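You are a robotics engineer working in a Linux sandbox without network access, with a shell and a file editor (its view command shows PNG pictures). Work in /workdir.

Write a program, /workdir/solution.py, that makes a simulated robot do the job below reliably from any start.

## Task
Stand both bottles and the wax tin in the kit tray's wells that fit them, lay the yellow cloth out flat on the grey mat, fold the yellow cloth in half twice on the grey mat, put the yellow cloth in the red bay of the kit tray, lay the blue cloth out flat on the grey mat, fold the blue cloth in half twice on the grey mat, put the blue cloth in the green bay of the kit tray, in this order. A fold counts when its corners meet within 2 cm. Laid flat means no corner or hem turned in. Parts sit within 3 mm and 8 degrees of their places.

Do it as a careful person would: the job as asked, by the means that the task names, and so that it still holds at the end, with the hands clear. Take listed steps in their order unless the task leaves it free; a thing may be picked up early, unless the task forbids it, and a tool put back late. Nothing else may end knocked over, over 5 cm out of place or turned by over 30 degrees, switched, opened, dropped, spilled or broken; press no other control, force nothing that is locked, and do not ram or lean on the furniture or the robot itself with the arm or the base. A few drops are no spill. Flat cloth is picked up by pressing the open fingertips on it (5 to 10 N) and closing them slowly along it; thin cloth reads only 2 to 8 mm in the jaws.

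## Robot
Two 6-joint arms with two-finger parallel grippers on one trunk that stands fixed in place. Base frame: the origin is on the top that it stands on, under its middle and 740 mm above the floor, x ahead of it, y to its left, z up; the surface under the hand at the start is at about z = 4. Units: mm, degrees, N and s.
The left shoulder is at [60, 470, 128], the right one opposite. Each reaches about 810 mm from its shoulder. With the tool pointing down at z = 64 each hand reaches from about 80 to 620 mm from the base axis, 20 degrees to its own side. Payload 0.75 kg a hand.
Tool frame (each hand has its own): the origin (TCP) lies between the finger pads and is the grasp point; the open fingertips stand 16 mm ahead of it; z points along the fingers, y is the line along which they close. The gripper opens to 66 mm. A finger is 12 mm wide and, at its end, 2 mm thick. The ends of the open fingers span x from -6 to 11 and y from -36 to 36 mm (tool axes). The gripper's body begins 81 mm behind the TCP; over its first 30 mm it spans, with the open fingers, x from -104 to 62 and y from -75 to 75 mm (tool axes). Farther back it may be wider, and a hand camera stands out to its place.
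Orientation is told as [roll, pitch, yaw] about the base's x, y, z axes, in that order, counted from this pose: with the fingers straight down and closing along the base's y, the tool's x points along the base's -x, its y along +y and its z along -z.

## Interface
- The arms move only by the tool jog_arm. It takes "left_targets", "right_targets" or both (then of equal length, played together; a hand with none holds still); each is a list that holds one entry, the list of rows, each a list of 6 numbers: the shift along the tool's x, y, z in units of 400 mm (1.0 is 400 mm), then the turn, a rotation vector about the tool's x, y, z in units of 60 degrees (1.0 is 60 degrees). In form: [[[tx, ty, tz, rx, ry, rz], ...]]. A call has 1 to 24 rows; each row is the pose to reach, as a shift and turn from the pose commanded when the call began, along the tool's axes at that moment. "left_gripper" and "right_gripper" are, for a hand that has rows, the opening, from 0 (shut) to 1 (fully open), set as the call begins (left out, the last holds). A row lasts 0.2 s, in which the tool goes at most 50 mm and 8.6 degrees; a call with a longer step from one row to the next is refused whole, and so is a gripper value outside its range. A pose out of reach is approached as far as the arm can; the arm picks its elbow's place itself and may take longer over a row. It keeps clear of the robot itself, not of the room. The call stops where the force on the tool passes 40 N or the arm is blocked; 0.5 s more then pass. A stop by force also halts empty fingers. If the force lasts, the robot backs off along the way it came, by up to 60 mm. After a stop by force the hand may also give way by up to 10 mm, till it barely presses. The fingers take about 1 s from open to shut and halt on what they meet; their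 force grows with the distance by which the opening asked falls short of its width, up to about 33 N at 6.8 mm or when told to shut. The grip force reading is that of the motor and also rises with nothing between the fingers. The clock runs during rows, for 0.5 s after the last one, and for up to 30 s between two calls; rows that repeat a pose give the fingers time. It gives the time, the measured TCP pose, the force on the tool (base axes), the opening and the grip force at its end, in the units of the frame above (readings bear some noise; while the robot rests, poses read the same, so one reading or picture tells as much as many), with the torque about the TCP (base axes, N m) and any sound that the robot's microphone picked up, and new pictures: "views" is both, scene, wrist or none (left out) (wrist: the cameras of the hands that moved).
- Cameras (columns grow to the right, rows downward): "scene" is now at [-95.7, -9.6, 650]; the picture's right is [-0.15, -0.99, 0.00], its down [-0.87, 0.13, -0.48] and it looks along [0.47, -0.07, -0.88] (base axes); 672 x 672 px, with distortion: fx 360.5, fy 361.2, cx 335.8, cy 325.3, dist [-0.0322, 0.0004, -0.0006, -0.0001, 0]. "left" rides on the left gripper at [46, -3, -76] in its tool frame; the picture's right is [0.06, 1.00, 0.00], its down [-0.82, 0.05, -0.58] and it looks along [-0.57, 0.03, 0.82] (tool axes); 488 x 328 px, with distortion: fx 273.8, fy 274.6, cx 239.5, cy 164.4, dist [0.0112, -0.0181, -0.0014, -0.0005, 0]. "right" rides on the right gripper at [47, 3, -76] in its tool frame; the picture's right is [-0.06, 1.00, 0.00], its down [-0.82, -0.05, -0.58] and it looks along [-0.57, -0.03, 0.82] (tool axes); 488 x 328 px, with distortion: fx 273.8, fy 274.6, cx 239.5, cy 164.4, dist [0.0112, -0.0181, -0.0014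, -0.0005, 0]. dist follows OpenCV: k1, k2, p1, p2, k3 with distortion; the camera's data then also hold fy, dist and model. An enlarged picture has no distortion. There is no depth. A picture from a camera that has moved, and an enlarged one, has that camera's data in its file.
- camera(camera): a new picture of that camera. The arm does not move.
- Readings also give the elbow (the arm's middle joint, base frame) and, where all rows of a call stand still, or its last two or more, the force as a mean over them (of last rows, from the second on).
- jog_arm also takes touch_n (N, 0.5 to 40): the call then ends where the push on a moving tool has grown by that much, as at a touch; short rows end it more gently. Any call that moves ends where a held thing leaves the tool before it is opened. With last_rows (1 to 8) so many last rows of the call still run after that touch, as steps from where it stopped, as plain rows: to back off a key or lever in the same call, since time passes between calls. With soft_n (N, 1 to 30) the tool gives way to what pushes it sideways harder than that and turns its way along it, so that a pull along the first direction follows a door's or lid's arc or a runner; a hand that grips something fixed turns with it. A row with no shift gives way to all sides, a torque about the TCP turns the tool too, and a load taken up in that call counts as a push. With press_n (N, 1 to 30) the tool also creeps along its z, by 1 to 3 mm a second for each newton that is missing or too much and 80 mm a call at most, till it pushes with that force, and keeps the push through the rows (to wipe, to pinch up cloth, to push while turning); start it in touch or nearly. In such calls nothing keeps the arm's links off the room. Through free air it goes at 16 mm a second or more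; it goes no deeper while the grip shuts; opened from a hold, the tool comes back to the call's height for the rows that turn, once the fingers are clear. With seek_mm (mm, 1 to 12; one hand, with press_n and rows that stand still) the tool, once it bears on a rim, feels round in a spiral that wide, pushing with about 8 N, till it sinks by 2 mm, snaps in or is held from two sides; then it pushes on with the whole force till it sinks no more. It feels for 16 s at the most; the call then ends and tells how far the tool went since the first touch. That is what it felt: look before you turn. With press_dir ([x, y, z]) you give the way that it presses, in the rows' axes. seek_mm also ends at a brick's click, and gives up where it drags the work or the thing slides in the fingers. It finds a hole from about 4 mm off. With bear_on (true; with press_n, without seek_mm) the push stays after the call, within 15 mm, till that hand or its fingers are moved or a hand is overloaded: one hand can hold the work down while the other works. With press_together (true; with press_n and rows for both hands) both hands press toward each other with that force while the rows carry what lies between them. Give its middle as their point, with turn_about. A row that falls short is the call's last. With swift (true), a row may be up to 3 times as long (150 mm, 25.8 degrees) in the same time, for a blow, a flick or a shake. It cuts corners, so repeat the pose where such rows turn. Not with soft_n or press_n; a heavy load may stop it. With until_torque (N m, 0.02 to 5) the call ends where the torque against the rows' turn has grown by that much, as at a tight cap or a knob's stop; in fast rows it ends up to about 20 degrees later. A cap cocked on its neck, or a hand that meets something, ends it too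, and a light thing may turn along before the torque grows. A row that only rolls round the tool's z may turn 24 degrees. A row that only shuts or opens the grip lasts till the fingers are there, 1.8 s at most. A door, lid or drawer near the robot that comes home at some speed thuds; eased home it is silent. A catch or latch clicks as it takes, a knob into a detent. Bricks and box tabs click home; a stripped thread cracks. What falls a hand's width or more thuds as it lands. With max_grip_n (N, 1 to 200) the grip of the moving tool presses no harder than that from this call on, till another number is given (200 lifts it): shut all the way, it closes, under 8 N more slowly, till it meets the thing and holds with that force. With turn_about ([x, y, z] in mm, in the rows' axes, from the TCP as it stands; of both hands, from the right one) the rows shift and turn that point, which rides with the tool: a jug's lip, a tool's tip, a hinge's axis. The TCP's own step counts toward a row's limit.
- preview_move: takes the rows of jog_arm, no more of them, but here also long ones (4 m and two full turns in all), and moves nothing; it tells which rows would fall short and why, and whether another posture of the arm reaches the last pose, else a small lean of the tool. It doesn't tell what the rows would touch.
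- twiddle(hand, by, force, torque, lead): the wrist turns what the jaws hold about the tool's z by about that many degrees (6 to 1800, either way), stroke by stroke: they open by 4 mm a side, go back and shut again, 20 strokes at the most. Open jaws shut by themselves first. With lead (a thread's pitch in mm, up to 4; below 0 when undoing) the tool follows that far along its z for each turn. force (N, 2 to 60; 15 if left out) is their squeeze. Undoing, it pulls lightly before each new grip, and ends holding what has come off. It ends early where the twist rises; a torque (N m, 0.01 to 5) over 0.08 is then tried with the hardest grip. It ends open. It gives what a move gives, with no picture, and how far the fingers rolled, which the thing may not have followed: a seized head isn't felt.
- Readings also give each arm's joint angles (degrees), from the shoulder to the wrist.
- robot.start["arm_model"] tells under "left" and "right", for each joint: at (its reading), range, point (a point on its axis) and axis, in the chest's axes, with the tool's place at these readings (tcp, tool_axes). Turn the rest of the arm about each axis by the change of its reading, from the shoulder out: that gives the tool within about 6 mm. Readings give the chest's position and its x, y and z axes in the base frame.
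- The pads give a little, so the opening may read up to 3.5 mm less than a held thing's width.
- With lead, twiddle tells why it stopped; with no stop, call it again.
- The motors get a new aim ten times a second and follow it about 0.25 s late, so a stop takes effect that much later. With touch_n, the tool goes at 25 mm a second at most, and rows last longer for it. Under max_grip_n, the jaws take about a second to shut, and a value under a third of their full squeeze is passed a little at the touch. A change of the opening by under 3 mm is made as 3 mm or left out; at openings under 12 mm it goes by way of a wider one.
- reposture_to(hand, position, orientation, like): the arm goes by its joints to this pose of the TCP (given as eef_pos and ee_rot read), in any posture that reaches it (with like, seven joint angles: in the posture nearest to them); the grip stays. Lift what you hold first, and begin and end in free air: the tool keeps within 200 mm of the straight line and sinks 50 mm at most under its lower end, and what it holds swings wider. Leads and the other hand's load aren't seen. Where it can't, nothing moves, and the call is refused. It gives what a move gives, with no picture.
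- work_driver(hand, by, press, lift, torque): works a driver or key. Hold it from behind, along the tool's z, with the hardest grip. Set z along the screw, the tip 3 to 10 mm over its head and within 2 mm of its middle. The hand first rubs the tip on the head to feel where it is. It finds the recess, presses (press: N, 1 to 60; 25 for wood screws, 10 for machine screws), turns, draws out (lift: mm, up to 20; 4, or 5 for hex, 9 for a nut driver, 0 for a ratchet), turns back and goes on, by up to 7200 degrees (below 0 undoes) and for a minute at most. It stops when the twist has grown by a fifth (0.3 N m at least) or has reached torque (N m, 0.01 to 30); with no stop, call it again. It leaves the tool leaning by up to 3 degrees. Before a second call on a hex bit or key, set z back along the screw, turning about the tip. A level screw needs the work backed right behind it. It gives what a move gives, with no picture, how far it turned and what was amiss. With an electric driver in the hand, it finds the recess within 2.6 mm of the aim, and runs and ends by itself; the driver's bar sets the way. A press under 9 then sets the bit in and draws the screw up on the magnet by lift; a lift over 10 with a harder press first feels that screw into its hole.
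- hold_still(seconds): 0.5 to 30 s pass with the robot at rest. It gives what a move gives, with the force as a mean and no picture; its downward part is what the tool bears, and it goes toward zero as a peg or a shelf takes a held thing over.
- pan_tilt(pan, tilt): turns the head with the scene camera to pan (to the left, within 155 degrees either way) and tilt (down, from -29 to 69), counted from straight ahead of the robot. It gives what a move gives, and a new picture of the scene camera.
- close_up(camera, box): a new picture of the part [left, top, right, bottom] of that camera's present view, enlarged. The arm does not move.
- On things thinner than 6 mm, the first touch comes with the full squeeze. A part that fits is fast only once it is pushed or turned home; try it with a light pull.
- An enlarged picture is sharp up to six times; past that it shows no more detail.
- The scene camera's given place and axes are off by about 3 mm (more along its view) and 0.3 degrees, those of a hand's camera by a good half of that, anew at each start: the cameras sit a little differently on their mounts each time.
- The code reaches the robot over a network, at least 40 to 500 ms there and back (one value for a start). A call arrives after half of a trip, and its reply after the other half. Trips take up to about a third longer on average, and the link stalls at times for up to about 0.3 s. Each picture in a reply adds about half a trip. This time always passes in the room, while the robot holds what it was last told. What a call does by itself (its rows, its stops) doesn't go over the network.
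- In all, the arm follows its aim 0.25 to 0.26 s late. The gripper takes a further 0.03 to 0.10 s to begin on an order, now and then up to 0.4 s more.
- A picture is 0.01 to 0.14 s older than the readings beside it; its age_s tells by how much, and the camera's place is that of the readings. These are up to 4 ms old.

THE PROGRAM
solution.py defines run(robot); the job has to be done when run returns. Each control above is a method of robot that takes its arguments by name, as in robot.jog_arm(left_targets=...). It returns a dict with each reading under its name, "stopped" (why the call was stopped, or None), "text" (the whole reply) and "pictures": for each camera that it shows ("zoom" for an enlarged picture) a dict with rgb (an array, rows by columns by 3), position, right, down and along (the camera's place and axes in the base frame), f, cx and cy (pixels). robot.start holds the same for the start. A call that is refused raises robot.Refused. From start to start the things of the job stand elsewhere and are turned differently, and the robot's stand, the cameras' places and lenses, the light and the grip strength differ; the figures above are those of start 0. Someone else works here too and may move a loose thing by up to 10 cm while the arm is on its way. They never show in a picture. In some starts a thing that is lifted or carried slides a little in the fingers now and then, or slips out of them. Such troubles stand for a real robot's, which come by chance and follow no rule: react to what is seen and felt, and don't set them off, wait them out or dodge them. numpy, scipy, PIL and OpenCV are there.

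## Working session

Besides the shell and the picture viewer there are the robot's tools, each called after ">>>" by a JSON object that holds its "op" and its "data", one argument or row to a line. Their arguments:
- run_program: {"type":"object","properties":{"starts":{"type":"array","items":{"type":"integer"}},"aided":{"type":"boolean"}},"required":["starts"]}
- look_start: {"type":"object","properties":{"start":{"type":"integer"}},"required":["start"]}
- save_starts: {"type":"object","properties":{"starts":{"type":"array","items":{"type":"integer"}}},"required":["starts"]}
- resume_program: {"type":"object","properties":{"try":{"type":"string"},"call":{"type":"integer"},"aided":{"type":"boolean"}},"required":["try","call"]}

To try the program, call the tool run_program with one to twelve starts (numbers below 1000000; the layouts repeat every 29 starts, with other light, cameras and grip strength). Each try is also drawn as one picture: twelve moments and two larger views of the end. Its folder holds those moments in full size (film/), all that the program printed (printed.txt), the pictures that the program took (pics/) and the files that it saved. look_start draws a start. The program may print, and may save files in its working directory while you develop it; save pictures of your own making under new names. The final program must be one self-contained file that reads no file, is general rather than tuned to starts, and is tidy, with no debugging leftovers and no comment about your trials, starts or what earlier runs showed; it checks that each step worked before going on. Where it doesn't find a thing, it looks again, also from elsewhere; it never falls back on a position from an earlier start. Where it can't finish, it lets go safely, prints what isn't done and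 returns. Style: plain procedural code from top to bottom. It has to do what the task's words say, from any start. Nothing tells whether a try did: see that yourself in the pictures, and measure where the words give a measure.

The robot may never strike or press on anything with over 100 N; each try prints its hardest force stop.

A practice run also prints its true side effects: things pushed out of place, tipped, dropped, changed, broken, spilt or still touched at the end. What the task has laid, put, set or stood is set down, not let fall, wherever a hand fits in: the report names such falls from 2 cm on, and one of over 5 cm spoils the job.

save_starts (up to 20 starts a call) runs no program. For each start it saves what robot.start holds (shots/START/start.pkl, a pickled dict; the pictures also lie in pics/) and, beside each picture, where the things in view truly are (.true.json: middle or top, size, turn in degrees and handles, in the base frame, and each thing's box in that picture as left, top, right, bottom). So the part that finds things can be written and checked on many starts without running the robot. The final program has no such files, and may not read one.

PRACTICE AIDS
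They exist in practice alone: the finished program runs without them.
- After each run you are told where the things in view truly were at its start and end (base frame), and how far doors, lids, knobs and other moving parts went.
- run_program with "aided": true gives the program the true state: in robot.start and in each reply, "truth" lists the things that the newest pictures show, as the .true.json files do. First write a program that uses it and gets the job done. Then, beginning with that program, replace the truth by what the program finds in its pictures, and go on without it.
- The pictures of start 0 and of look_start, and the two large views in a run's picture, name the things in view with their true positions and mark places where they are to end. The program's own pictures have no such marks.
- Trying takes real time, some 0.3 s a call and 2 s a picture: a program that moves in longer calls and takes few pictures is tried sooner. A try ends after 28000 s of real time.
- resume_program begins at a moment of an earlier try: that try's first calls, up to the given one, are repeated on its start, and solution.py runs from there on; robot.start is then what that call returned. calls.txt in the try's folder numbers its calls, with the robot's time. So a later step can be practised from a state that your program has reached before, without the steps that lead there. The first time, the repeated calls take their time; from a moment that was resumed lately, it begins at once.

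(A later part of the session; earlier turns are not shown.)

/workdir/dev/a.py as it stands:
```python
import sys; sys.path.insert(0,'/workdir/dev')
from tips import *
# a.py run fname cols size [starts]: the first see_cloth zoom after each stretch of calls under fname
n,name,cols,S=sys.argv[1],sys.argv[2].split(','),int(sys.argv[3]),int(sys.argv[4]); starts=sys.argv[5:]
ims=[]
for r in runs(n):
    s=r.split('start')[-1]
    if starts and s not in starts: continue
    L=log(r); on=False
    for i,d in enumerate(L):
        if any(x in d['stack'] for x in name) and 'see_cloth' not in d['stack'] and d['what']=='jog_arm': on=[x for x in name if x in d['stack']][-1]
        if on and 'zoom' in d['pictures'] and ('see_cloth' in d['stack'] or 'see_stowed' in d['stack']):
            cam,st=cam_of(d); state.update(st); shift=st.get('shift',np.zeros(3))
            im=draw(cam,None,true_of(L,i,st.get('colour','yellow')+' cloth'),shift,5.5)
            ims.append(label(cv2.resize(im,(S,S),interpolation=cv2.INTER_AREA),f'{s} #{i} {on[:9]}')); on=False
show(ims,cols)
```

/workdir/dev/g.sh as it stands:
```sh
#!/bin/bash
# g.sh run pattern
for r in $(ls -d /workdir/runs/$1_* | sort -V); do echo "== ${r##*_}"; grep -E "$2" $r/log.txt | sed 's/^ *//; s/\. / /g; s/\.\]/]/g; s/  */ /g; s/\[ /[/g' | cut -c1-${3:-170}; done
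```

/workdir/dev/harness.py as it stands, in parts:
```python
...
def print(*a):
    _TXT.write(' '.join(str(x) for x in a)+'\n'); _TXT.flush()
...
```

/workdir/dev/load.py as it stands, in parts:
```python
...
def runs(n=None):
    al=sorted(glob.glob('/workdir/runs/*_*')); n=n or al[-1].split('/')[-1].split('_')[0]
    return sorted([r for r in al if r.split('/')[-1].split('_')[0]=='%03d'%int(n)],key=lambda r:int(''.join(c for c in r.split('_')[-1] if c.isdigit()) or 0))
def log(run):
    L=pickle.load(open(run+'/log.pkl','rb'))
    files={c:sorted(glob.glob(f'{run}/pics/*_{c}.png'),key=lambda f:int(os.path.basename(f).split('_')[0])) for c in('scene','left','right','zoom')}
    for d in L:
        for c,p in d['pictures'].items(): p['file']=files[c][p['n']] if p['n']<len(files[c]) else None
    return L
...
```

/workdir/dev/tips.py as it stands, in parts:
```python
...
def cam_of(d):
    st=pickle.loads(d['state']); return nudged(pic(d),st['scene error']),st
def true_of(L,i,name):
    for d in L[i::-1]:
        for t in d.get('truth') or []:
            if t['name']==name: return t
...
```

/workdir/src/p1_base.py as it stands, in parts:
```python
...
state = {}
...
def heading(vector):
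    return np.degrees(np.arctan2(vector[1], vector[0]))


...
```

```bash
cd /workdir; dev/g.sh 021 'CASE|FOLD|STOW|GIVEUP|SETBACK|SEEN|IRON|SLID' 150 | awk '/== start6/{p=1} p' | head -230
```

```text
== start6
CASE 6 yellow lay=18 depth=26 fold=18 tilt=30 share=0.45 scoop=1 iron=pin
SEEN yellow area 0.41 [173 190 204 153] [40 24 28 18] rag 55 | 0.42 top 56.0 D[89, 102, 130, 140, 188, 203] z[1 2 8 1]
SEEN yellow area 0.47 [132 187 368 179] [45 5 38 18] rag 40 | 0.44 top 36.0 D[76, 121, 191, 212, 222, 316] z[21 20 7 5]
SEEN yellow area 0.64 [118 248 208 264] [4 7 9 8] rag 8 | 0.64 top 30.0 D[127, 187, 230, 237, 243, 320] z[8 5 15 5]
SETBACK out of reach
SEEN yellow area 0.63 [120 244 204 270] [9 17 12 7] rag 9 | 0.63 top 30.0 D[102, 181, 227, 232, 237, 294] z[7 5 14 5]
SEEN yellow area 0.62 [195 356 166 205] [50 33 23 21] rag 40 | 0.61 top 31.0 D[15, 170, 175, 197, 203, 327] z[5 2 15 17]
SEEN yellow area 0.90 [237 264 257 227] [31 24 7 10] rag 25 | 0.89 top 27.0 U166/45/15 m132/1/1 o91/2/11 o115/0/15
SEEN yellow area 1.01 [257 256 251 257] [6 4 10 1] rag 6 | 0.97 top 24.0 o91/0/1 o99/1/2 o103/1/20 o101/1/13
IRON 2
SEEN yellow area 1.01 [255 257 255 253] [6 3 8 1] rag 6 | 0.99 top 20.0 o92/0/1 o96/0/1 U128/1/16 o101/1/11
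SLIDE [-28.9 2.6]
SEEN yellow area 1.01 [260 254 252 253] [11 4 7 1] rag 7 | 0.98 top 20.0 o92/0/1 o97/1/2 U126/1/16 o103/1/13
SLID [-0.8 -3.2]
FOLD1
SEEN yellow area 0.51 [260 130 257 125] [1 2 1 2] rag 3 | 0.5 top 19.0 D[9, 10, 240, 248, 249, 257] z[9 5 5 9]
FOLD2
SEEN yellow area 0.28 [135 137 139 129] [2 4 14 2] rag 10 | 0.28 top 25.0 D[6, 22, 22, 25, 25, 29] z[12 25 5 5]
SEEN yellow area 0.28 [136 128 135 136] [3 4 2 4] rag 5 | 0.29 top 24.0 D[4, 12, 41, 42, 42, 43] z[6 18 5 5]
STOW
STOWED [2, 7, 27, 29, 33, 35] [17 19 6 6] 0.27 [[70.0, 53.0], [-51.0, 58.0], [-58.0, -78.0], [64.0, -85.0]] 24.0
CASE 6 blue lay=30 depth=32 fold=30 tilt=18 share=0.45 scoop=1 iron=hover
SEEN blue area 0.31 [110 167 159 209] [3 25 11 71] rag 35 | 0.32 top 49.0 D[80, 124, 130, 141, 155, 201] z[1 1 1 1]
SEEN blue area 0.62 [250 233 136 271] [1 12 13 21] rag 9 | 0.58 top 34.0 D[64, 193, 206, 234, 249, 329] z[5 13 1 11]
SEEN blue area 0.99 [251 250 256 253] [2 3 8 19] rag 4 | 0.96 top 22.0 o94/0/2 o109/1/1 o102/1/18 X160/1/3
IRON 2
SEEN blue area 0.99 [248 255 258 249] [2 3 6 18] rag 3 | 0.97 top 15.0 o94/0/2 o108/1/1 o109/1/7 X170/1/3
IRON 3
SEEN blue area 1.01 [250 253 258 256] [2 3 5 10] rag 3 | 0.98 top 14.0 o95/1/3 o111/1/1 o105/1/9 m130/2/1
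SLIDE [-16.5 -22.1]
SEEN blue area 1.00 [254 250 259 250] [1 7 6 9] rag 4 | 0.98 top 14.0 o94/1/1 o109/1/1 o105/1/8 m126/2/1
SLID [-1.6 -0.3]
FOLD1
SEEN blue area 0.51 [257 127 257 124] [1 2 1 1] rag 2 | 0.5 top 16.0 D[2, 25, 244, 246, 254, 256] z[5 5 6 16]
FOLD2
SEEN blue area 0.27 [129 136 136 127] [3 7 9 0] rag 3 | 0.27 top 31.0 D[1, 9, 9, 13, 15, 15] z[13 5 6 6]
STOW
STOWED [9, 15, 21, 24, 27, 39] [14 6 6 7] 0.26 [[64.0, 44.0], [-57.0, 46.0], [-57.0, -75.0], [59.0, -80.0]] 30.0
== start7
CASE 7 yellow lay=18 depth=26 fold=18 tilt=0 share=0.5 scoop=1 iron=pin
SEEN yellow area 0.35 [116 170 212 155] [14 3 33 8] rag 41 | 0.37 top 51.0 D[78, 116, 121, 152, 191, 194] z[1 21 1 1]
SEEN yellow area 0.40 [144 208 217 141] [16 18 8 12] rag 48 | 0.37 top 47.0 D[78, 79, 131, 182, 220, 232] z[5 5 16 5]
SEEN yellow area 0.81 [199 245 214 254] [2 4 3 11] rag 26 | 0.79 top 21.0 D[154, 186, 238, 251, 259, 331] z[5 21 13 14]
SETBACK out of reach
SEEN yellow area 0.80 [192 249 219 250] [15 3 2 18] rag 21 | 0.78 top 21.0 D[136, 185, 223, 250, 254, 312] z[5 21 13 13]
SEEN yellow area 0.64 [235 149 256 211] [7 22 25 12] rag 20 | 0.6 top 36.0 D[68, 140, 182, 195, 210, 276] z[11 5 12 1]
SEEN yellow area 0.77 [181 254 217 252] [6 22 14 8] rag 8 | 0.76 top 21.0 D[96, 175, 223, 242, 251, 279] z[5 17 6 18]
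SEEN yellow area 0.79 [252 195 254 211] [19 21 1 7] rag 8 | 0.75 top 24.0 D[119, 200, 221, 252, 272, 292] z[19 5 5 5]
CASE 7 blue lay=30 depth=32 fold=30 tilt=0 share=0.3 scoop=0 iron=hover
SEEN blue area 0.25 [116 130 128 162] [4 22 6 11] rag 59 | 0.26 top 45.0 D[90, 92, 123, 125, 152, 178] z[3 0 1 14]
SEEN blue area 0.37 [123 109 203 341] [32 10 10 26] rag 22 | 0.4 top 39.0 D[85, 147, 150, 231, 234, 302] z[6 5 34 9]
SEEN blue area 1.02 [248 255 252 267] [6 4 2 9] rag 10 | 0.97 top 24.0 m129/0/1 m120/0/9 m120/1/7 o93/0/14
IRON 3
SEEN blue area 0.98 [251 237 257 262] [5 6 2 7] rag 5 | 0.96 top 22.0 m119/0/1 m121/0/9 o109/2/1 o98/1/8
SLIDE [-21.2 -42.2]
SEEN blue area 1.02 [257 266 252 252] [3 8 2 5] rag 3 | 0.96 top 23.0 m122/1/1 m119/0/8 o115/2/15 o98/1/11
SLID [-7.5 -2.6]
FOLD1
SEEN blue area 0.34 [289 273 52 151] [3 30 1 23] rag 14 | 0.51 top 20.0 D[10, 14, 246, 252, 254, 260] z[5 6 11 5]
FOLD2
GIVEUP the blue cloth was not found
== start8
CASE 8 yellow lay=30 depth=26 fold=30 tilt=30 share=0.3 scoop=0 iron=pin
SEEN yellow area 0.43 [149 178 223 162] [1 17 33 20] rag 48 | 0.43 top 50.0 D[94, 115, 132, 135, 226, 243] z[1 1 1 5]
SEEN yellow area 0.46 [175 173 230 249] [3 2 14 39] rag 25 | 0.44 top 34.0 D[122, 123, 161, 216, 232, 335] z[1 1 11 6]
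SEEN yellow area 0.85 [258 204 247 227] [0 14 0 2] rag 5 | 0.84 top 29.0 D[179, 210, 224, 249, 257, 343] z[4 5 16 5]
SEEN yellow area 0.98 [253 256 250 247] [17 6 11 4] rag 9 | 0.95 top 17.0 U170/15/12 m119/0/5 o97/1/1 U134/1/11
IRON 0
SEEN yellow area 1.00 [258 257 252 252] [19 5 7 4] rag 5 | 0.97 top 16.0 U168/14/12 o116/1/3 o96/1/1 U131/1/12
IRON 3
SEEN yellow area 0.98 [251 251 253 250] [16 5 7 1] rag 5 | 0.95 top 16.0 U168/14/12 o116/0/3 o98/1/1 o114/1/12
SLIDE [23.3 -45.4]
SEEN yellow area 0.95 [256 260 251 237] [17 6 38 4] rag 31 | 0.91 top 32.0 U169/14/12 m118/1/2 o114/1/1 m118/1/12
SLID [5.5 -7.1]
FOLD1
GIVEUP the cloth was not caught
CASE 8 blue lay=18 depth=32 fold=18 tilt=30 share=0.45 scoop=1 iron=hover
SEEN blue area 0.30 [112 170 135 163] [8 18 0 15] rag 25 | 0.31 top 48.0 D[83, 122, 130, 131, 166, 203] z[1 1 1 1]
SEEN blue area 0.62 [189 179 241 281] [7 21 33 25] rag 31 | 0.59 top 31.0 D[18, 124, 132, 207, 222, 325] z[6 7 15 9]
SEEN blue area 0.80 [241 163 267 261] [0 14 14 17] rag 14 | 0.79 top 24.0 D[125, 234, 236, 242, 244, 331] z[5 1 5 8]
SEEN blue area 0.94 [241 229 258 258] [0 7 3 18] rag 9 | 0.92 top 22.0 o101/1/1 o109/1/1 U137/2/17 U166/3/12
SEEN blue area 0.61 [249 253 248 244] [134 8 22 2] rag 101 | 0.96 top 17.0 X179/140/1 o112/0/1 o87/1/13 o46/0/6
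SEEN blue area 0.86 [248 235 238 224] [9 7 18 0] rag 11 | 0.85 top 33.0 D[207, 220, 224, 236, 312, 314] z[19 12 5 14]
SETBACK stopped in row 3 (left hand): the held thing left the tool; the commanded pose is now the measured one
SEEN blue area 0.86 [244 237 237 227] [14 9 18 1] rag 9 | 0.86 top 35.0 o75/1/25 o103/0/1 X158/0/8 o80/0/14
== start9
CASE 9 yellow lay=30 depth=32 fold=30 tilt=18 share=0.45 scoop=1 iron=pin
SEEN yellow area 0.46 [191 227 164 160] [19 33 26 24] rag 55 | 0.46 top 48.0 D[81, 92, 136, 156, 231, 234] z[1 1 5 4]
SEEN yellow area 1.00 [249 254 254 260] [10 12 4 5] rag 4 | 0.99 top 20.0 o59/1/11 U150/2/12 o112/1/1 o96/1/1
IRON 1
SEEN yellow area 1.00 [253 254 251 258] [6 2 4 4] rag 3 | 0.98 top 15.0 o70/0/12 U135/0/13 o109/1/1 o97/1/1
SLIDE [23.8 -1.9]
SEEN yellow area 0.99 [256 256 239 258] [7 6 1 2] rag 12 | 0.95 top 23.0 o76/0/7 U139/0/10 o109/1/1 o104/1/1
SLID [7.8 0.2]
FOLD1
SEEN yellow area 0.53 [258 131 259 133] [5 6 1 2] rag 3 | 0.5 top 19.0 D[18, 20, 230, 241, 244, 254] z[19 14 12 8]
FOLD2
SEEN yellow area 0.34 [210 117 128 183] [37 3 2 8] rag 17 | 0.33 top 28.0 D[9, 15, 19, 154, 155, 162] z[7 14 11 1]
SEEN yellow area 0.38 [176 159 177 139] [8 12 16 42] rag 31 | 0.35 top 46.0 D[16, 20, 31, 136, 143, 144] z[1 10 5 4]
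STOW
STOWED [20, 51, 62, 117, 156, 169] [32 18 9 16] 0.25 [[46.0, -31.0], [-44.0, 86.0], [-90.0, 81.0], [-13.0, -90.0]] 48.0
CASE 9 blue lay=18 depth=26 fold=18 tilt=30 share=0.45 scoop=1 iron=hover
SEEN blue area 0.26 [99 215 171 112] [2 4 33 1] rag 31 | 0.27 top 45.0 D[57, 81, 82, 127, 133, 208] z[1 1 1 13]
SEEN blue area 0.45 [318 141 293 99] [31 49 0 20] rag 28 | 0.44 top 26.0 D[63, 94, 140, 187, 239, 326] z[2 2 1 12]
SEEN blue area 0.55 [325 103 249 191] [31 9 21 5] rag 26 | 0.57 top 22.0 D[114, 143, 155, 254, 254, 337] z[1 5 15 5]
SEEN blue area 1.00 [254 257 250 255] [3 13 3 5] rag 2 | 0.98 top 13.0 o96/0/5 U157/6/9 o95/1/1 m127/1/1
IRON 1
SEEN blue area 1.01 [256 257 253 253] [3 13 2 5] rag 2 | 0.99 top 14.0 o93/1/4 U157/3/10 o95/0/4 m129/1/1
SLIDE [11.4 19.4]
SEEN blue area 1.00 [256 248 255 256] [3 12 2 8] rag 2 | 0.98 top 14.0 o90/0/1 U152/4/10 o96/2/1 X145/1/1
SLID [8 7.3]
FOLD1
SEEN blue area 0.52 [258 133 257 125] [1 6 3 2] rag 2 | 0.51 top 17.0 D[9, 18, 237, 245, 249, 257] z[17 13 4 15]
FOLD2
SEEN blue area 0.31 [179 155 114 162] [26 34 1 3] rag 24 | 0.31 top 38.0 D[5, 8, 12, 123, 128, 132] z[14 12 4 7]
SEEN blue area 0.29 [119 160 141 135] [3 10 19 1] rag 12 | 0.29 top 33.0 D[20, 32, 39, 51, 70, 88] z[8 11 3 3]
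STOW
STOWED [26, 98, 138, 153, 227, 245] [30 6 32 44] 0.35 [[110.0, -16.0], [-71.0, 116.0], [-111.0, 78.0], [18.0, -70.0]] 44.0
== start10
CASE 10 yellow lay=18 depth=32 fold=30 tilt=0 share=0.3 scoop=1 iron=pin
SEEN yellow area 0.35 [156 140 176 155] [25 15 15 19] rag 52 | 0.33 top 56.0 D[58, 102, 105, 114, 171, 190] z[1 1 1 3]
SEEN yellow area 0.49 [172 151 268 216] [0 2 46 24] rag 38 | 0.47 top 48.0 D[114, 142, 166, 191, 196, 326] z[5 3 5 5]
SEEN yellow area 0.91 [257 245 215 256] [10 9 10 5] rag 18 | 0.88 top 24.0 o100/1/6 o99/0/4 o99/2/19 o85/1/12
SEEN yellow area 0.99 [253 250 258 252] [6 10 5 15] rag 11 | 0.96 top 15.0 o98/1/1 o81/1/1 o93/0/1 m123/1/4
FOLD1
SEEN yellow area 0.51 [260 128 250 132] [2 3 7 0] rag 6 | 0.49 top 30.0 D[25, 27, 227, 241, 246, 257] z[24 5 5 20]
FOLD2
SEEN yellow area 0.27 [144 140 115 140] [8 11 6 6] rag 8 | 0.27 top 33.0 D[10, 12, 22, 33, 39, 47] z[6 23 5 6]
SEEN yellow area 0.31 [162 134 142 130] [18 3 4 4] rag 16 | 0.3 top 40.0 D[24, 31, 33, 34, 35, 58] z[4 23 5 5]
STOW
STOWED [28, 35, 35, 47, 54, 73] [6 24 6 6] 0.27 [[56.0, 50.0], [-49.0, 59.0], [-55.0, -86.0], [59.0, -87.0]] 40.0
CASE 10 blue lay=30 depth=26 fold=18 tilt=0 share=0.5 scoop=0 iron=hover
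SEEN blue area 0.24 [105 126 143 205] [2 4 5 67] rag 40 | 0.25 top 51.0 D[56, 74, 82, 117, 123, 191] z[1 1 1 26]
SEEN blue area 0.43 [244 129 257 112] [19 2 22 12] rag 16 | 0.42 top 31.0 D[31, 117, 141, 202, 240, 242] z[5 5 1 5]
SEEN blue area 0.98 [248 254 256 255] [3 1 22 17] rag 16 | 0.94 top 21.0 o99/1/1 o92/1/3 o95/2/17 U140/7/13
IRON 2
SEEN blue area 0.99 [248 249 258 258] [2 2 5 19] rag 15 | 0.96 top 21.0 o99/0/1 o92/0/3 U150/1/13 U138/6/13
IRON 3
SEEN blue area 1.00 [246 249 259 257] [2 1 5 5] rag 5 | 0.97 top 21.0 o100/0/1 o93/1/3 U150/1/13 o109/1/17
FOLD1
SEEN blue area 0.52 [253 125 261 134] [6 1 3 6] rag 3 | 0.49 top 18.0 D[10, 15, 237, 244, 248, 255] z[6 12 8 5]
FOLD2
SEEN blue area 0.29 [140 139 142 127] [8 6 2 5] rag 1 | 0.27 top 28.0 D[9, 22, 23, 27, 27, 29] z[25 5 5 5]
SEEN blue area 0.29 [174 142 120 127] [19 10 1 5] rag 17 | 0.29 top 28.0 D[5, 44, 60, 61, 103, 104] z[1 5 5 5]
STOW
STOWED [14, 14, 89, 90, 102, 104] [13 10 6 6] 0.34 [[60.0, -84.0], [46.0, 88.0], [-71.0, 83.0], [-58.0, -89.0]] 34.0
== start11
CASE 11 yellow lay=18 depth=32 fold=30 tilt=30 share=0.45 scoop=0 iron=pin
SEEN yellow area 0.41 [197 169 172 194] [15 59 14 13] rag 56 | 0.41 top 53.0 D[60, 98, 116, 139, 225, 231] z[1 1 1 6]
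SEEN yellow area 0.57 [253 301 83 258] [2 28 13 5] rag 12 | 0.55 top 32.0 D[115, 172, 193, 220, 250, 354] z[5 1 13 5]
SEEN yellow area 0.99 [253 258 249 251] [2 2 9 11] rag 3 | 0.96 top 18.0 o63/1/1 o95/1/2 U132/0/14 X146/2/8
IRON 2
SEEN yellow area 0.99 [248 255 258 248] [3 1 7 10] rag 4 | 0.96 top 18.0 o60/1/1 o92/1/2 U128/1/18 X148/2/8
IRON 3
SEEN yellow area 1.01 [251 255 258 254] [1 2 6 8] rag 3 | 0.97 top 18.0 o57/1/1 o94/1/2 m122/0/14 U164/1/10
SLIDE [-30 6.2]
SEEN yellow area 1.01 [258 253 253 254] [2 3 6 8] rag 3 | 0.98 top 18.0 o68/1/1 o94/1/2 U129/0/14 U162/1/10
SLID [-0.1 -1.5]
FOLD1
SEEN yellow area 0.51 [258 137 260 117] [1 12 2 0] rag 4 | 0.5 top 19.0 D[12, 16, 241, 245, 254, 258] z[15 8 5 7]
FOLD2
SEEN yellow area 0.32 [166 139 129 159] [29 18 4 18] rag 18 | 0.32 top 33.0 D[25, 29, 31, 95, 108, 119] z[3 27 6 7]
SEEN yellow area 0.34 [193 149 119 194] [62 9 15 6] rag 33 | 0.34 top 29.0 D[25, 34, 42, 72, 87, 99] z[1 15 7 5]
STOW
STOWED [45, 62, 89, 96, 154, 181] [1 38 6 15] 0.31 [[23.0, -81.0], [2.0, 106.0], [-68.0, 129.0], [-32.0, -65.0]] 50.0
CASE 11 blue lay=30 depth=26 fold=18 tilt=30 share=0.3 scoop=1 iron=hover
SEEN blue area 0.29 [106 187 118 150] [7 15 3 3] rag 15 | 0.3 top 47.0 D[76, 110, 120, 133, 168, 208] z[1 1 1 1]
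SEEN blue area 0.62 [116 191 256 297] [7 9 6 36] rag 16 | 0.62 top 34.0 D[69, 163, 165, 238, 242, 300] z[5 5 5 17]
SEEN blue area 0.99 [249 247 253 261] [8 8 7 3] rag 2 | 0.97 top 17.0 o109/0/1 o112/1/13 o115/2/1 o96/1/6
FOLD1
SEEN blue area 0.51 [257 126 258 130] [3 4 5 1] rag 4 | 0.5 top 19.0 D[10, 17, 242, 243, 250, 251] z[10 19 15 5]
FOLD2
SEEN blue area 0.24 [133 129 108 131] [5 7 1 2] rag 4 | 0.25 top 37.0 D[8, 19, 20, 20, 22, 27] z[6 12 22 32]
SEEN blue area 0.23 [114 107 122 157] [8 4 18 16] rag 9 | 0.24 top 47.0 D[8, 39, 55, 58, 67, 71] z[5 12 12 37]
STOW
STOWED [8, 17, 68, 74, 78, 82] [6 12 27 28] 0.31 [[57.0, -69.0], [55.0, 87.0], [-57.0, 90.0], [-54.0, -76.0]] 35.0
```

```bash
cd /workdir; cat > dev/fe.py <<'E'
import sys; sys.path.insert(0,'/workdir/dev')
from tips import *
# fe.py run fname: where the own corners were before and after each use of fname
n,name=sys.argv[1:3]
for r in runs(n):
    s=r.split('start')[-1]; L=log(r); on=False; before=None
    case=[l.split(None,2)[2].strip() for l in open(r+'/log.txt') if 'CASE' in l]
    for i,d in enumerate(L):
        if name in d['stack'] and d['what']=='jog_arm': on=True
        if 'zoom' in d['pictures'] and ('see_cloth' in d['stack'] or 'see_stowed' in d['stack']):
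            cam,st=cam_of(d); state.update(st); t=true_of(L,i,st['colour']+' cloth')
            if not t: continue
            c=np.array(t['own_corners'])+st['shift']
            if on:
                b=before; m=b.mean(0); k=np.argsort([(heading(x-m)-90)%360 for x in b])
                if name=='fold_across':
                    print(s.rjust(2),st['colour'][0],'L top-bot',(c[k[3]]-c[k[0]]).round().astype(int),'R',(c[k[2]]-c[k[1]]).round().astype(int),'| bot moved',(c[k[0]]-b[k[0]]).round().astype(int),(c[k[1]]-b[k[1]]).round().astype(int),'| z far',b[k[3],2].round(),b[k[2],2].round(),[' '.join(x.split()[2:4]+x.split()[6:7]) for x in case if x[0]==st['colour'][0]])
                else:
                    k=np.argsort(b[:,1]); print(s.rjust(2),st['colour'][0],(b[k]-b[k[0]]*[1,1,0]).round().astype(int).tolist(),'->',(c[k]-b[k[0]]*[1,1,0]).round().astype(int).tolist(),[' '.join(x.split()[4:7]) for x in case if x[0]==st['colour'][0]])
                on=False
            before=c
E
python3 dev/fe.py 021 fold_across; python3 dev/fe.py 021 fold_along
```

```text
 0 b L top-bot [-70  34  32] R [-63  53   0] | bot moved [374 138  -4] [279 402  -4] | z far 5.0 10.0 ['depth=32 fold=18 scoop=1']
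 0 b L top-bot [ -8 -11   0] R [0 7 6] | bot moved [-12  16   0] [1 1 0] | z far 14.0 17.0 ['depth=32 fold=18 scoop=1']
 2 y L top-bot [-19  16  -3] R [ 5 14  8] | bot moved [ 2 -2  2] [ -8 -12  -4] | z far 5.0 5.0 ['depth=26 fold=30 scoop=0']
 3 y L top-bot [ 18 -16   0] R [11 -6 -1] | bot moved [-17   7   0] [-7  1 -2] | z far 16.0 19.0 ['depth=32 fold=30 scoop=1']
 3 b L top-bot [-10   6   9] R [-8 10  0] | bot moved [-9  6 -9] [ 2 -3 -4] | z far 11.0 21.0 ['depth=26 fold=18 scoop=1']
 4 b L top-bot [-9 -2  3] R [ 6 12  8] | bot moved [-12  16 -12] [ 3  4 -1] | z far 13.0 5.0 ['depth=26 fold=30 scoop=0']
 5 y L top-bot [ 4 -5  4] R [-7 14  6] | bot moved [-4  3 -7] [ -9 -17  -9] | z far 5.0 5.0 ['depth=32 fold=18 scoop=0']
 5 b L top-bot [-1 -4  5] R [-12  12   4] | bot moved [-3  3  0] [-4 -5  0] | z far 13.0 8.0 ['depth=26 fold=30 scoop=1']
 6 y L top-bot [1 9 4] R [2 8 4] | bot moved [-1  2  0] [-3 -3 -1] | z far 17.0 20.0 ['depth=26 fold=18 scoop=1']
 6 b L top-bot [ 19 -11  11] R [0 2 1] | bot moved [-12   8   0] [-2 -1  0] | z far 5.0 12.0 ['depth=32 fold=30 scoop=1']
 7 b L top-bot [ 5 -6  6] R [12 -7  1] | bot moved [-10   3   0] [-4  0 -7] | z far 15.0 19.0 ['depth=32 fold=30 scoop=0']
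 8 b L top-bot [122  -5   0] R [143  85   0] | bot moved [262 135 -15] [246 391  -5] | z far 16.0 5.0 ['depth=32 fold=18 scoop=1']
 9 y L top-bot [ 10 -10  11] R [13 15  2] | bot moved [-16  15  -3] [-2 10 -2] | z far 5.0 5.0 ['depth=32 fold=30 scoop=1']
 9 b L top-bot [ 10 -11  11] R [-1  8  4] | bot moved [-6  1 -1] [-10 -11  -1] | z far 5.0 5.0 ['depth=26 fold=18 scoop=1']
10 y L top-bot [ 14 -18  15] R [11 12 19] | bot moved [-6 -1  0] [ -7 -16   0] | z far 8.0 5.0 ['depth=32 fold=30 scoop=1']
10 b L top-bot [-7 -7  3] R [ 8 11  6] | bot moved [3 5 0] [ 0 -3 -1] | z far 21.0 17.0 ['depth=26 fold=18 scoop=0']
11 y L top-bot [  9 -13   3] R [-8  4  8] | bot moved [-8  8  0] [4 3 1] | z far 14.0 18.0 ['depth=32 fold=30 scoop=0']
11 b L top-bot [ 3 -1 10] R [11  9  9] | bot moved [-9 12  0] [-6 -5 -7] | z far 10.0 5.0 ['depth=26 fold=18 scoop=1']
 0 b [[0, 0, 6], [0, 7, 12], [-15, 246, 5], [-7, 257, 5]] -> [[1, -1, 6], [-1, 5, 12], [-5, 3, 25], [10, 22, 26]] ['tilt=18 share=0.45 scoop=1']
 2 y [[0, 0, 15], [5, 14, 23], [-17, 230, 10], [-36, 246, 7]] -> [[-11, 12, 7], [-7, 21, 18], [8, 14, 29], [-3, -13, 18]] ['tilt=30 share=0.3 scoop=0']
 3 y [[0, 0, 10], [-11, 6, 11], [2, 243, 5], [-16, 259, 5]] -> [[-5, 3, 10], [-12, 6, 9], [0, 32, 22], [-61, 138, 1]] ['tilt=18 share=0.45 scoop=1']
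 3 b [[0, 0, 5], [-8, 10, 5], [-5, 250, 12], [-15, 256, 21]] -> [[0, 1, 5], [-7, 5, 5], [-25, 154, 1], [-7, 4, 9]] ['tilt=30 share=0.45 scoop=1']
 4 b [[0, 0, 5], [6, 12, 13], [-10, 255, 8], [-1, 257, 5]] -> [[4, -1, 5], [17, 5, 13], [-9, 248, 8], [0, 252, 5]] ['tilt=0 share=0.5 scoop=0']
 5 y [[0, 0, 13], [-7, 14, 19], [0, 251, 13], [-4, 256, 9]] -> [[0, 5, 13], [-26, 33, 17], [3, 1, 18], [-58, 141, 3]] ['tilt=30 share=0.45 scoop=0']
 5 b [[0, 0, 8], [-12, 12, 12], [-13, 252, 10], [-12, 256, 5]] -> [[0, 1, 7], [-19, 18, 10], [-3, 15, 18], [-48, 189, 7]] ['tilt=30 share=0.3 scoop=1']
 6 y [[0, 0, 5], [2, 8, 9], [-9, 248, 5], [-8, 257, 9]] -> [[1, 1, 5], [-2, 6, 5], [-8, -1, 25], [-7, -22, 12]] ['tilt=30 share=0.45 scoop=1']
 6 b [[0, 0, 5], [0, 2, 6], [24, 245, 16], [5, 256, 5]] -> [[0, 2, 5], [0, 2, 6], [1, -7, 6], [-10, -6, 13]] ['tilt=18 share=0.45 scoop=1']
 7 b [[0, 0, 6], [-12, 7, 5], [-22, 253, 11], [-27, 259, 5]] -> [[-6, 16, 21], [-10, 8, 7], [-23, 254, 11], [-27, 259, 5]] ['tilt=0 share=0.3 scoop=0']
 9 y [[0, 0, 12], [13, 15, 14], [-4, 244, 19], [-14, 254, 8]] -> [[1, 0, 11], [14, 14, 14], [2, 8, 7], [-46, 155, 1]] ['tilt=18 share=0.45 scoop=1']
 9 b [[0, 0, 13], [-1, 8, 17], [-8, 245, 15], [-18, 256, 4]] -> [[0, 0, 12], [-2, 4, 14], [4, -4, 7], [-33, 123, 4]] ['tilt=30 share=0.45 scoop=1']
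10 y [[0, 0, 5], [11, 12, 24], [24, 239, 20], [10, 257, 5]] -> [[2, 224, 23], [9, 267, 6], [18, 247, 6], [12, 257, 5]] ['tilt=0 share=0.3 scoop=1']
10 b [[0, 0, 6], [8, 11, 12], [2, 248, 8], [9, 255, 5]] -> [[1, 260, 25], [9, 267, 5], [5, 240, 5], [12, 245, 5]] ['tilt=0 share=0.5 scoop=0']
11 y [[0, 0, 7], [-8, 4, 15], [5, 245, 8], [-4, 258, 5]] -> [[3, 4, 7], [-24, 18, 3], [-8, 13, 27], [-54, 108, 6]] ['tilt=30 share=0.45 scoop=0']
11 b [[0, 0, 10], [11, 9, 19], [-5, 250, 15], [-8, 251, 5]] -> [[-1, 1, 6], [3, 4, 12], [-4, -11, 22], [1, 8, 32]] ['tilt=30 share=0.3 scoop=1']
```

```bash
cd /workdir; python3 dev/a.py 021 fold_along 5 290; which gcc cc clang g++ tcc; python3 -c "import numba" ; python3 -c "import mujoco"
```

```text
which: no gcc in (/usr/local/sbin:/usr/local/bin:/usr/sbin:/usr/bin:/sbin:/bin)
which: no cc in (/usr/local/sbin:/usr/local/bin:/usr/sbin:/usr/bin:/sbin:/bin)
which: no clang in (/usr/local/sbin:/usr/local/bin:/usr/sbin:/usr/bin:/sbin:/bin)
which: no g++ in (/usr/local/sbin:/usr/local/bin:/usr/sbin:/usr/bin:/sbin:/bin)
which: no tcc in (/usr/local/sbin:/usr/local/bin:/usr/sbin:/usr/bin:/sbin:/bin)
Traceback (most recent call last):
  File "<string>", line 1, in <module>
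    import numba
ModuleNotFoundError: No module named 'numba'
```

View /workdir/view/a.png

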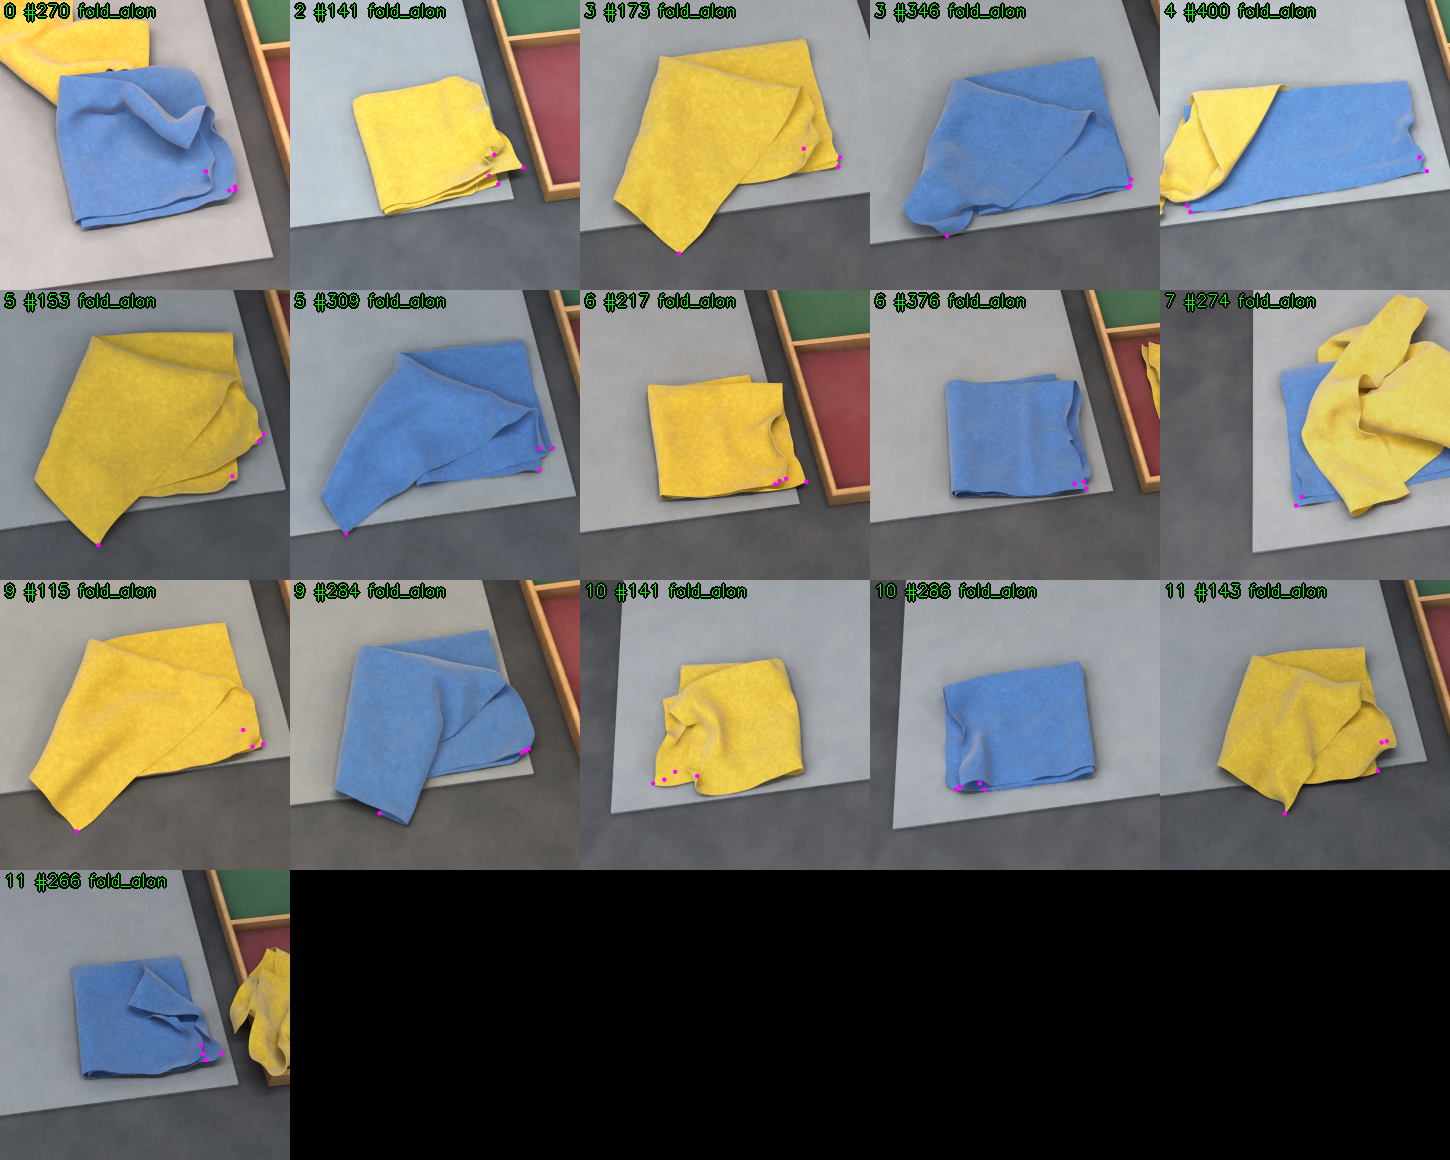

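```bash
cd /workdir; python3 -c "import mujoco; print(mujoco.__version__)"; python3 -m pip list 2>/dev/null | head -60; nproc; free -g
```

```text
3.10.0
2
               total        used        free      shared  buff/cache   available
Mem:               3           0           3           0           0           3
Swap:              0           0           0
```

```bash
cd /workdir; cat dev/tips.py | head -60; python3 dev/a.py 021 fold_across 3 480 2 3 5 6 9 10 11
```

```text
import sys; sys.path.insert(0,'/workdir/dev')
from load import *
exec(src())
def cam_of(d):
    st=pickle.loads(d['state']); return nudged(pic(d),st['scene error']),st
def true_of(L,i,name):
    for d in L[i::-1]:
        for t in d.get('truth') or []:
            if t['name']==name: return t
def draw(cam,sh,t,shift,z=3):
    im=cam['rgb'].copy()
    px=lambda p:tuple(int(v) for v in project(cam,np.r_[p[:2],z if len(p)<3 else p[2]]))
    if t:
        for k,c in enumerate(t['own_corners']): cv2.circle(im,px(np.array(c)+shift),5,(255,0,255),-1)
    if sh:
        for tp in sh['tips']:
            cv2.line(im,px(tp['place']),px(tp['place']-12*tp['inward']),(255,0,0),2); q=px(tp['place']-22*tp['inward'])
            cv2.putText(im,'%d'%(100*tp['clean']),(q[0]-12,q[1]+8),0,0.8,(0,0,0),4);cv2.putText(im,'%d'%(100*tp['clean']),(q[0]-12,q[1]+8),0,0.8,(255,255,255),2)
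    return im
if __name__=='__main__':
    ims=[]
    for n in (9,10):
      for r in runs(n):
        L=log(r)
        zs=[i for i,d in enumerate(L) if 'zoom' in d['pictures']][2:]
        for i in zs[:1]+zs[-1:]:
            cam,st=cam_of(L[i]); shift=np.r_[st['mat'][:2]-true_of(L,i,'grey mat')['top'][:2],0]
            col=max(('yellow','blue'),key=lambda c:cloth_mask(cam,c).sum())
            sh=cloth_shape(cam,col,3); ims.append(label(draw(cam,sh,true_of(L,i,col+' cloth'),shift),f'{r[-8:]} {i} {sh["area"]:.0f}'))
    show(ims[:15],5,scale=0.5)
    print(np.array(L[0]['arm_model']['left']['range']))
```

View /workdir/view/a.png

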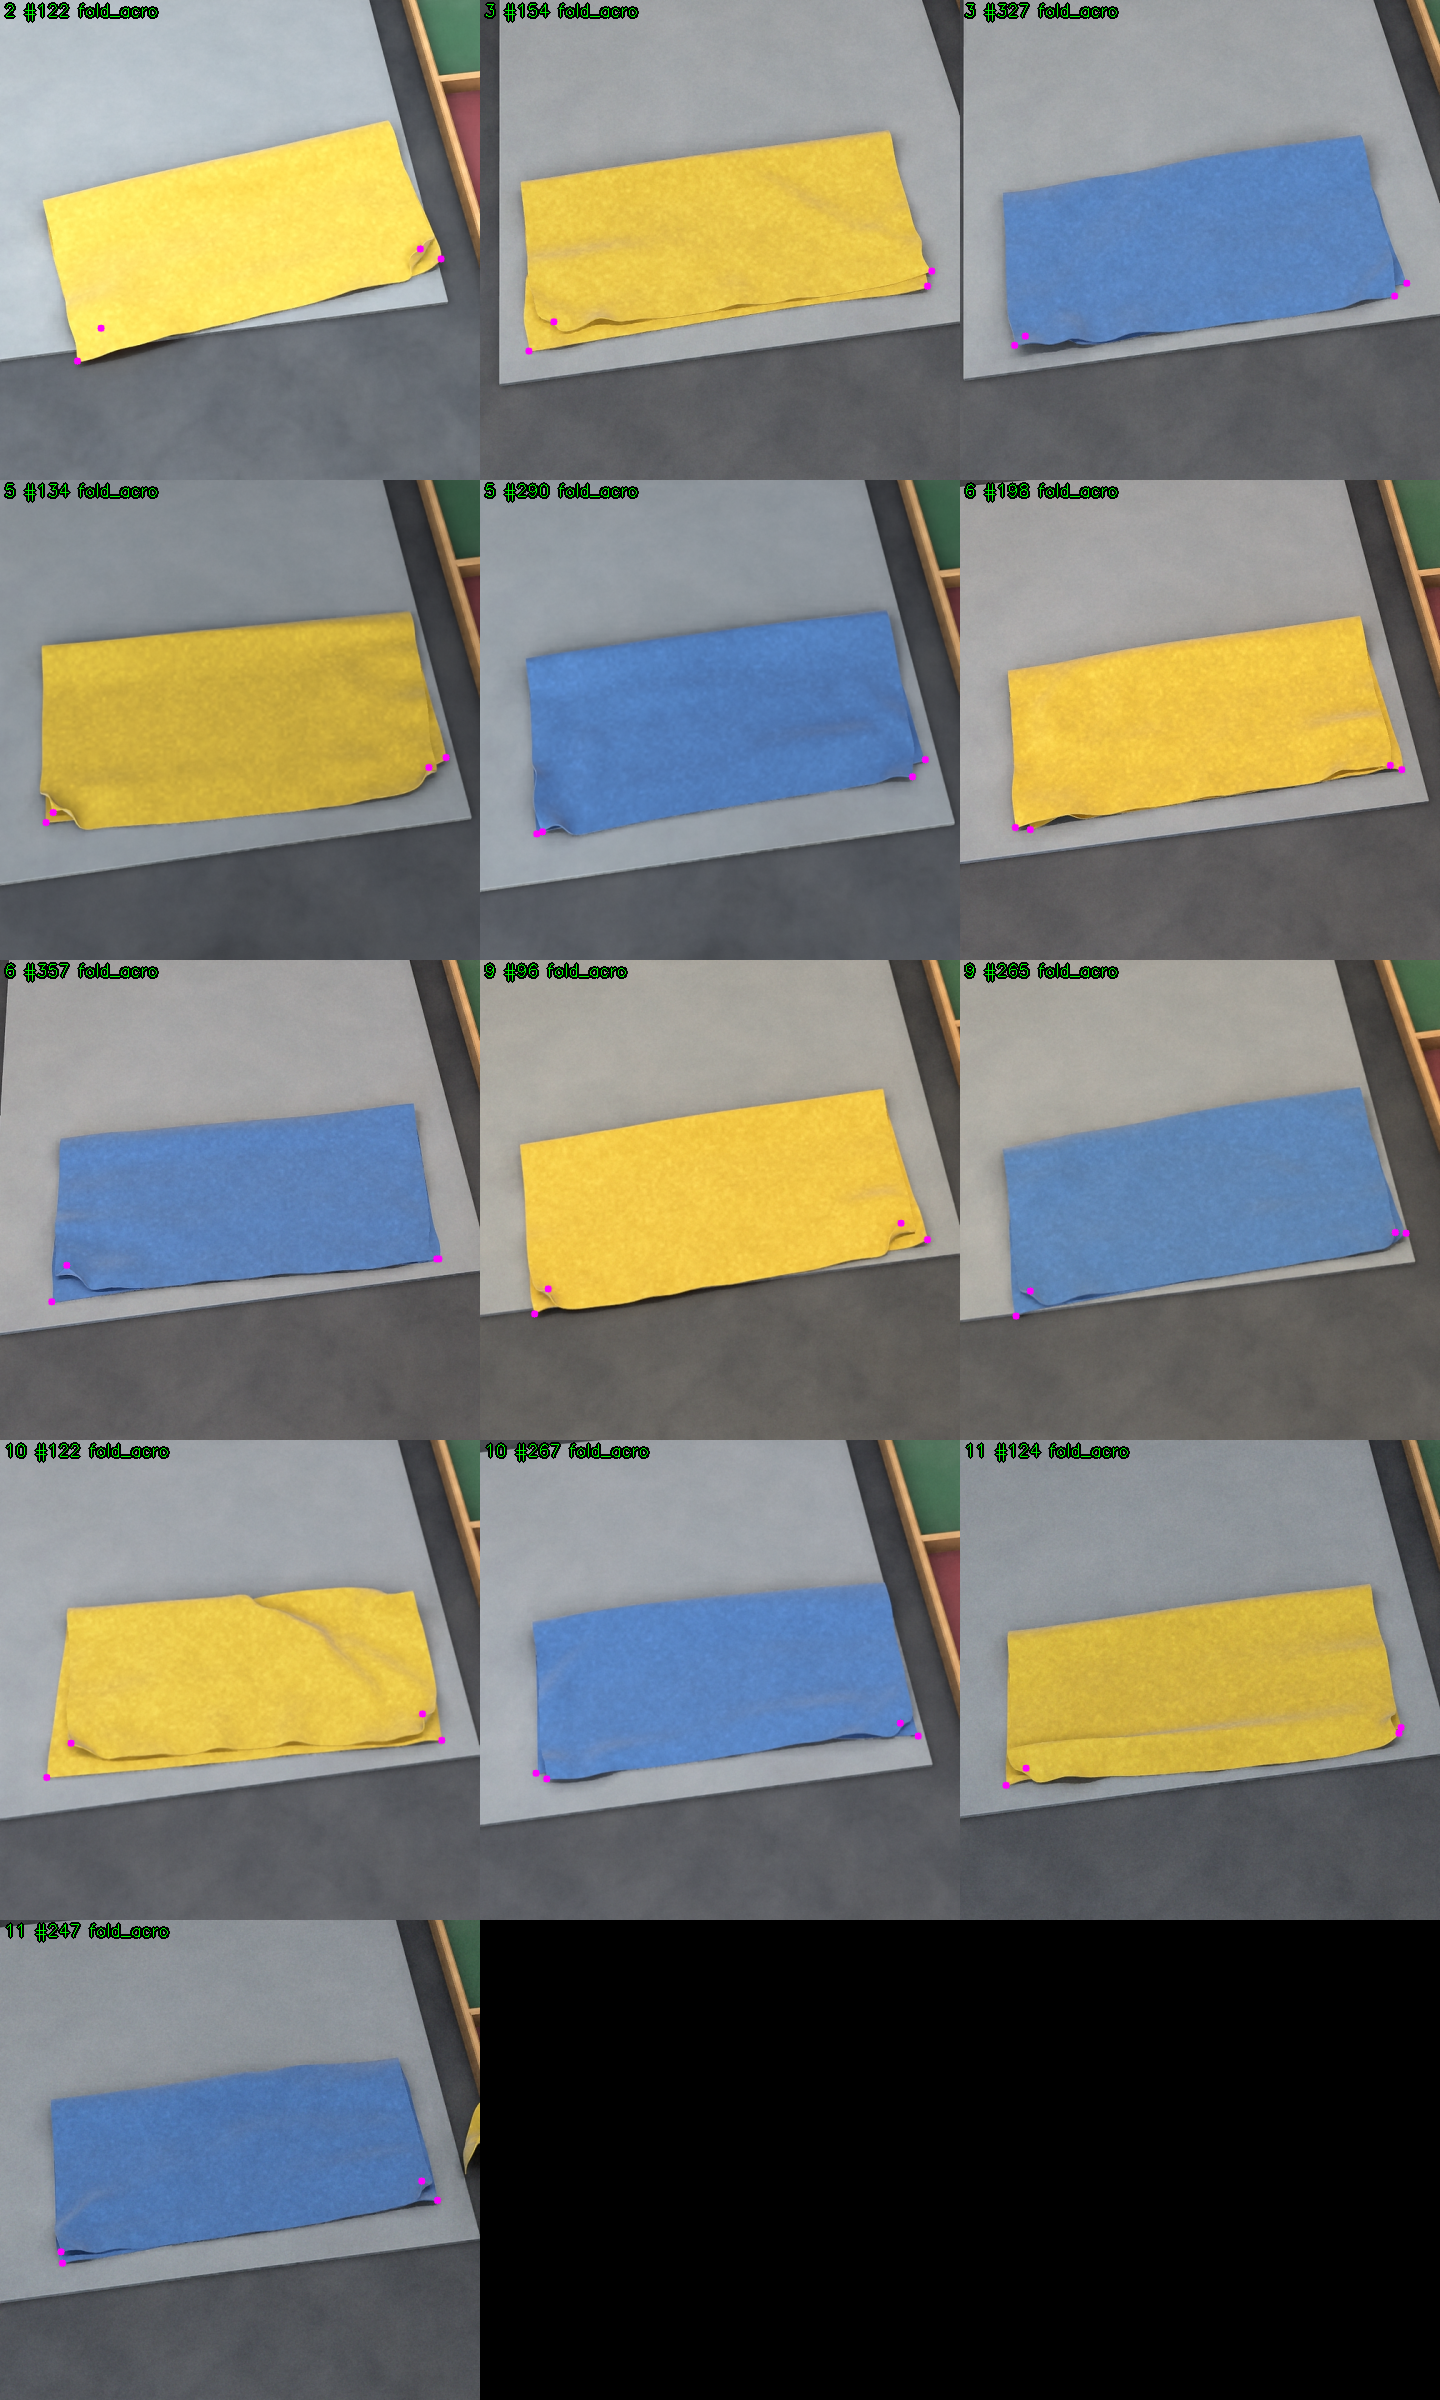

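```bash
mkdir -p /workdir/dev/mj; cd /workdir/dev/mj; cat > t0.py <<'E'
import mujoco,numpy as np,time
N=16; s=0.25/(N-1)
xml=f'''<mujoco><option timestep="0.002" solver="CG" iterations="30" tolerance="1e-6" integrator="Euler" jacobian="sparse"/><size memory="200M"/>
<worldbody><geom type="plane" size="1 1 .1" friction="0.6"/>
<flexcomp name="c" type="grid" count="{N} {N} 1" spacing="{s} {s} {s}" pos="0 0 0.001" radius="0.0008" mass="0.02" dim="2">
<edge equality="true" damping="0.0"/><elasticity young="3e4" poisson="0" thickness="0.0015" elastic2d="bend" damping="0"/>
<contact selfcollide="auto" internal="false" friction="0.6" solref="0.006 1" condim="3"/></flexcomp>
</worldbody></mujoco>'''
m=mujoco.MjModel.from_xml_string(xml); d=mujoco.MjData(m); mujoco.mj_forward(m,d)
x0=d.flexvert_xpos.copy(); x=x0.copy(); up=x0[:,0]>0.001
x[up,0]=-x0[up,0]; x[up,2]=0.012
d.qpos[:]=(x-x0).ravel()
t=time.time()
for i in range(500):
    mujoco.mj_step(m,d)
    if i%100==99: print(i,d.ncon,d.nefc,np.round(d.flexvert_xpos.reshape(N,N,3)[:,8,2]*1000,1),time.time()-t)
E
python3 t0.py
```

```text
99 100 1105 [-0.6 -3.7 -2.6 -3.6 -4.3 -6.7 -7.3 -0.8 12.3 -2.2 -5.  -2.6 -1.2 -1.1
 -1.5  0.8] 0.6732921600341797
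199 100 1105 [-1.7 -2.3 -0.8 -1.7 -6.4 -5.8 -3.9 -0.  12.3 -1.5 -4.2 -2.7  0.8  0.4
 -0.5  0.7] 1.2304823398590088
299 100 1105 [ 0.  -2.2 -0.9  0.5 -5.4 -6.  -7.9 -0.7 12.  -1.5 -2.8 -1.4  2.3  0.8
 -0.1  1.5] 1.9003016948699951
399 100 1105 [-1.3 -2.4 -1.6 -1.5 -7.1 -7.3 -8.4 -0.3 12.2 -1.2 -6.  -4.7  0.6  0.
 -0.5 -0.2] 2.4185917377471924
499 100 1105 [-5.5 -1.5 -1.8 -1.  -5.1 -7.4 -3.4 -0.1 12.  -1.  -5.1 -2.4  1.  -0.4
  0.4 -1. ] 2.8522560596466064
```

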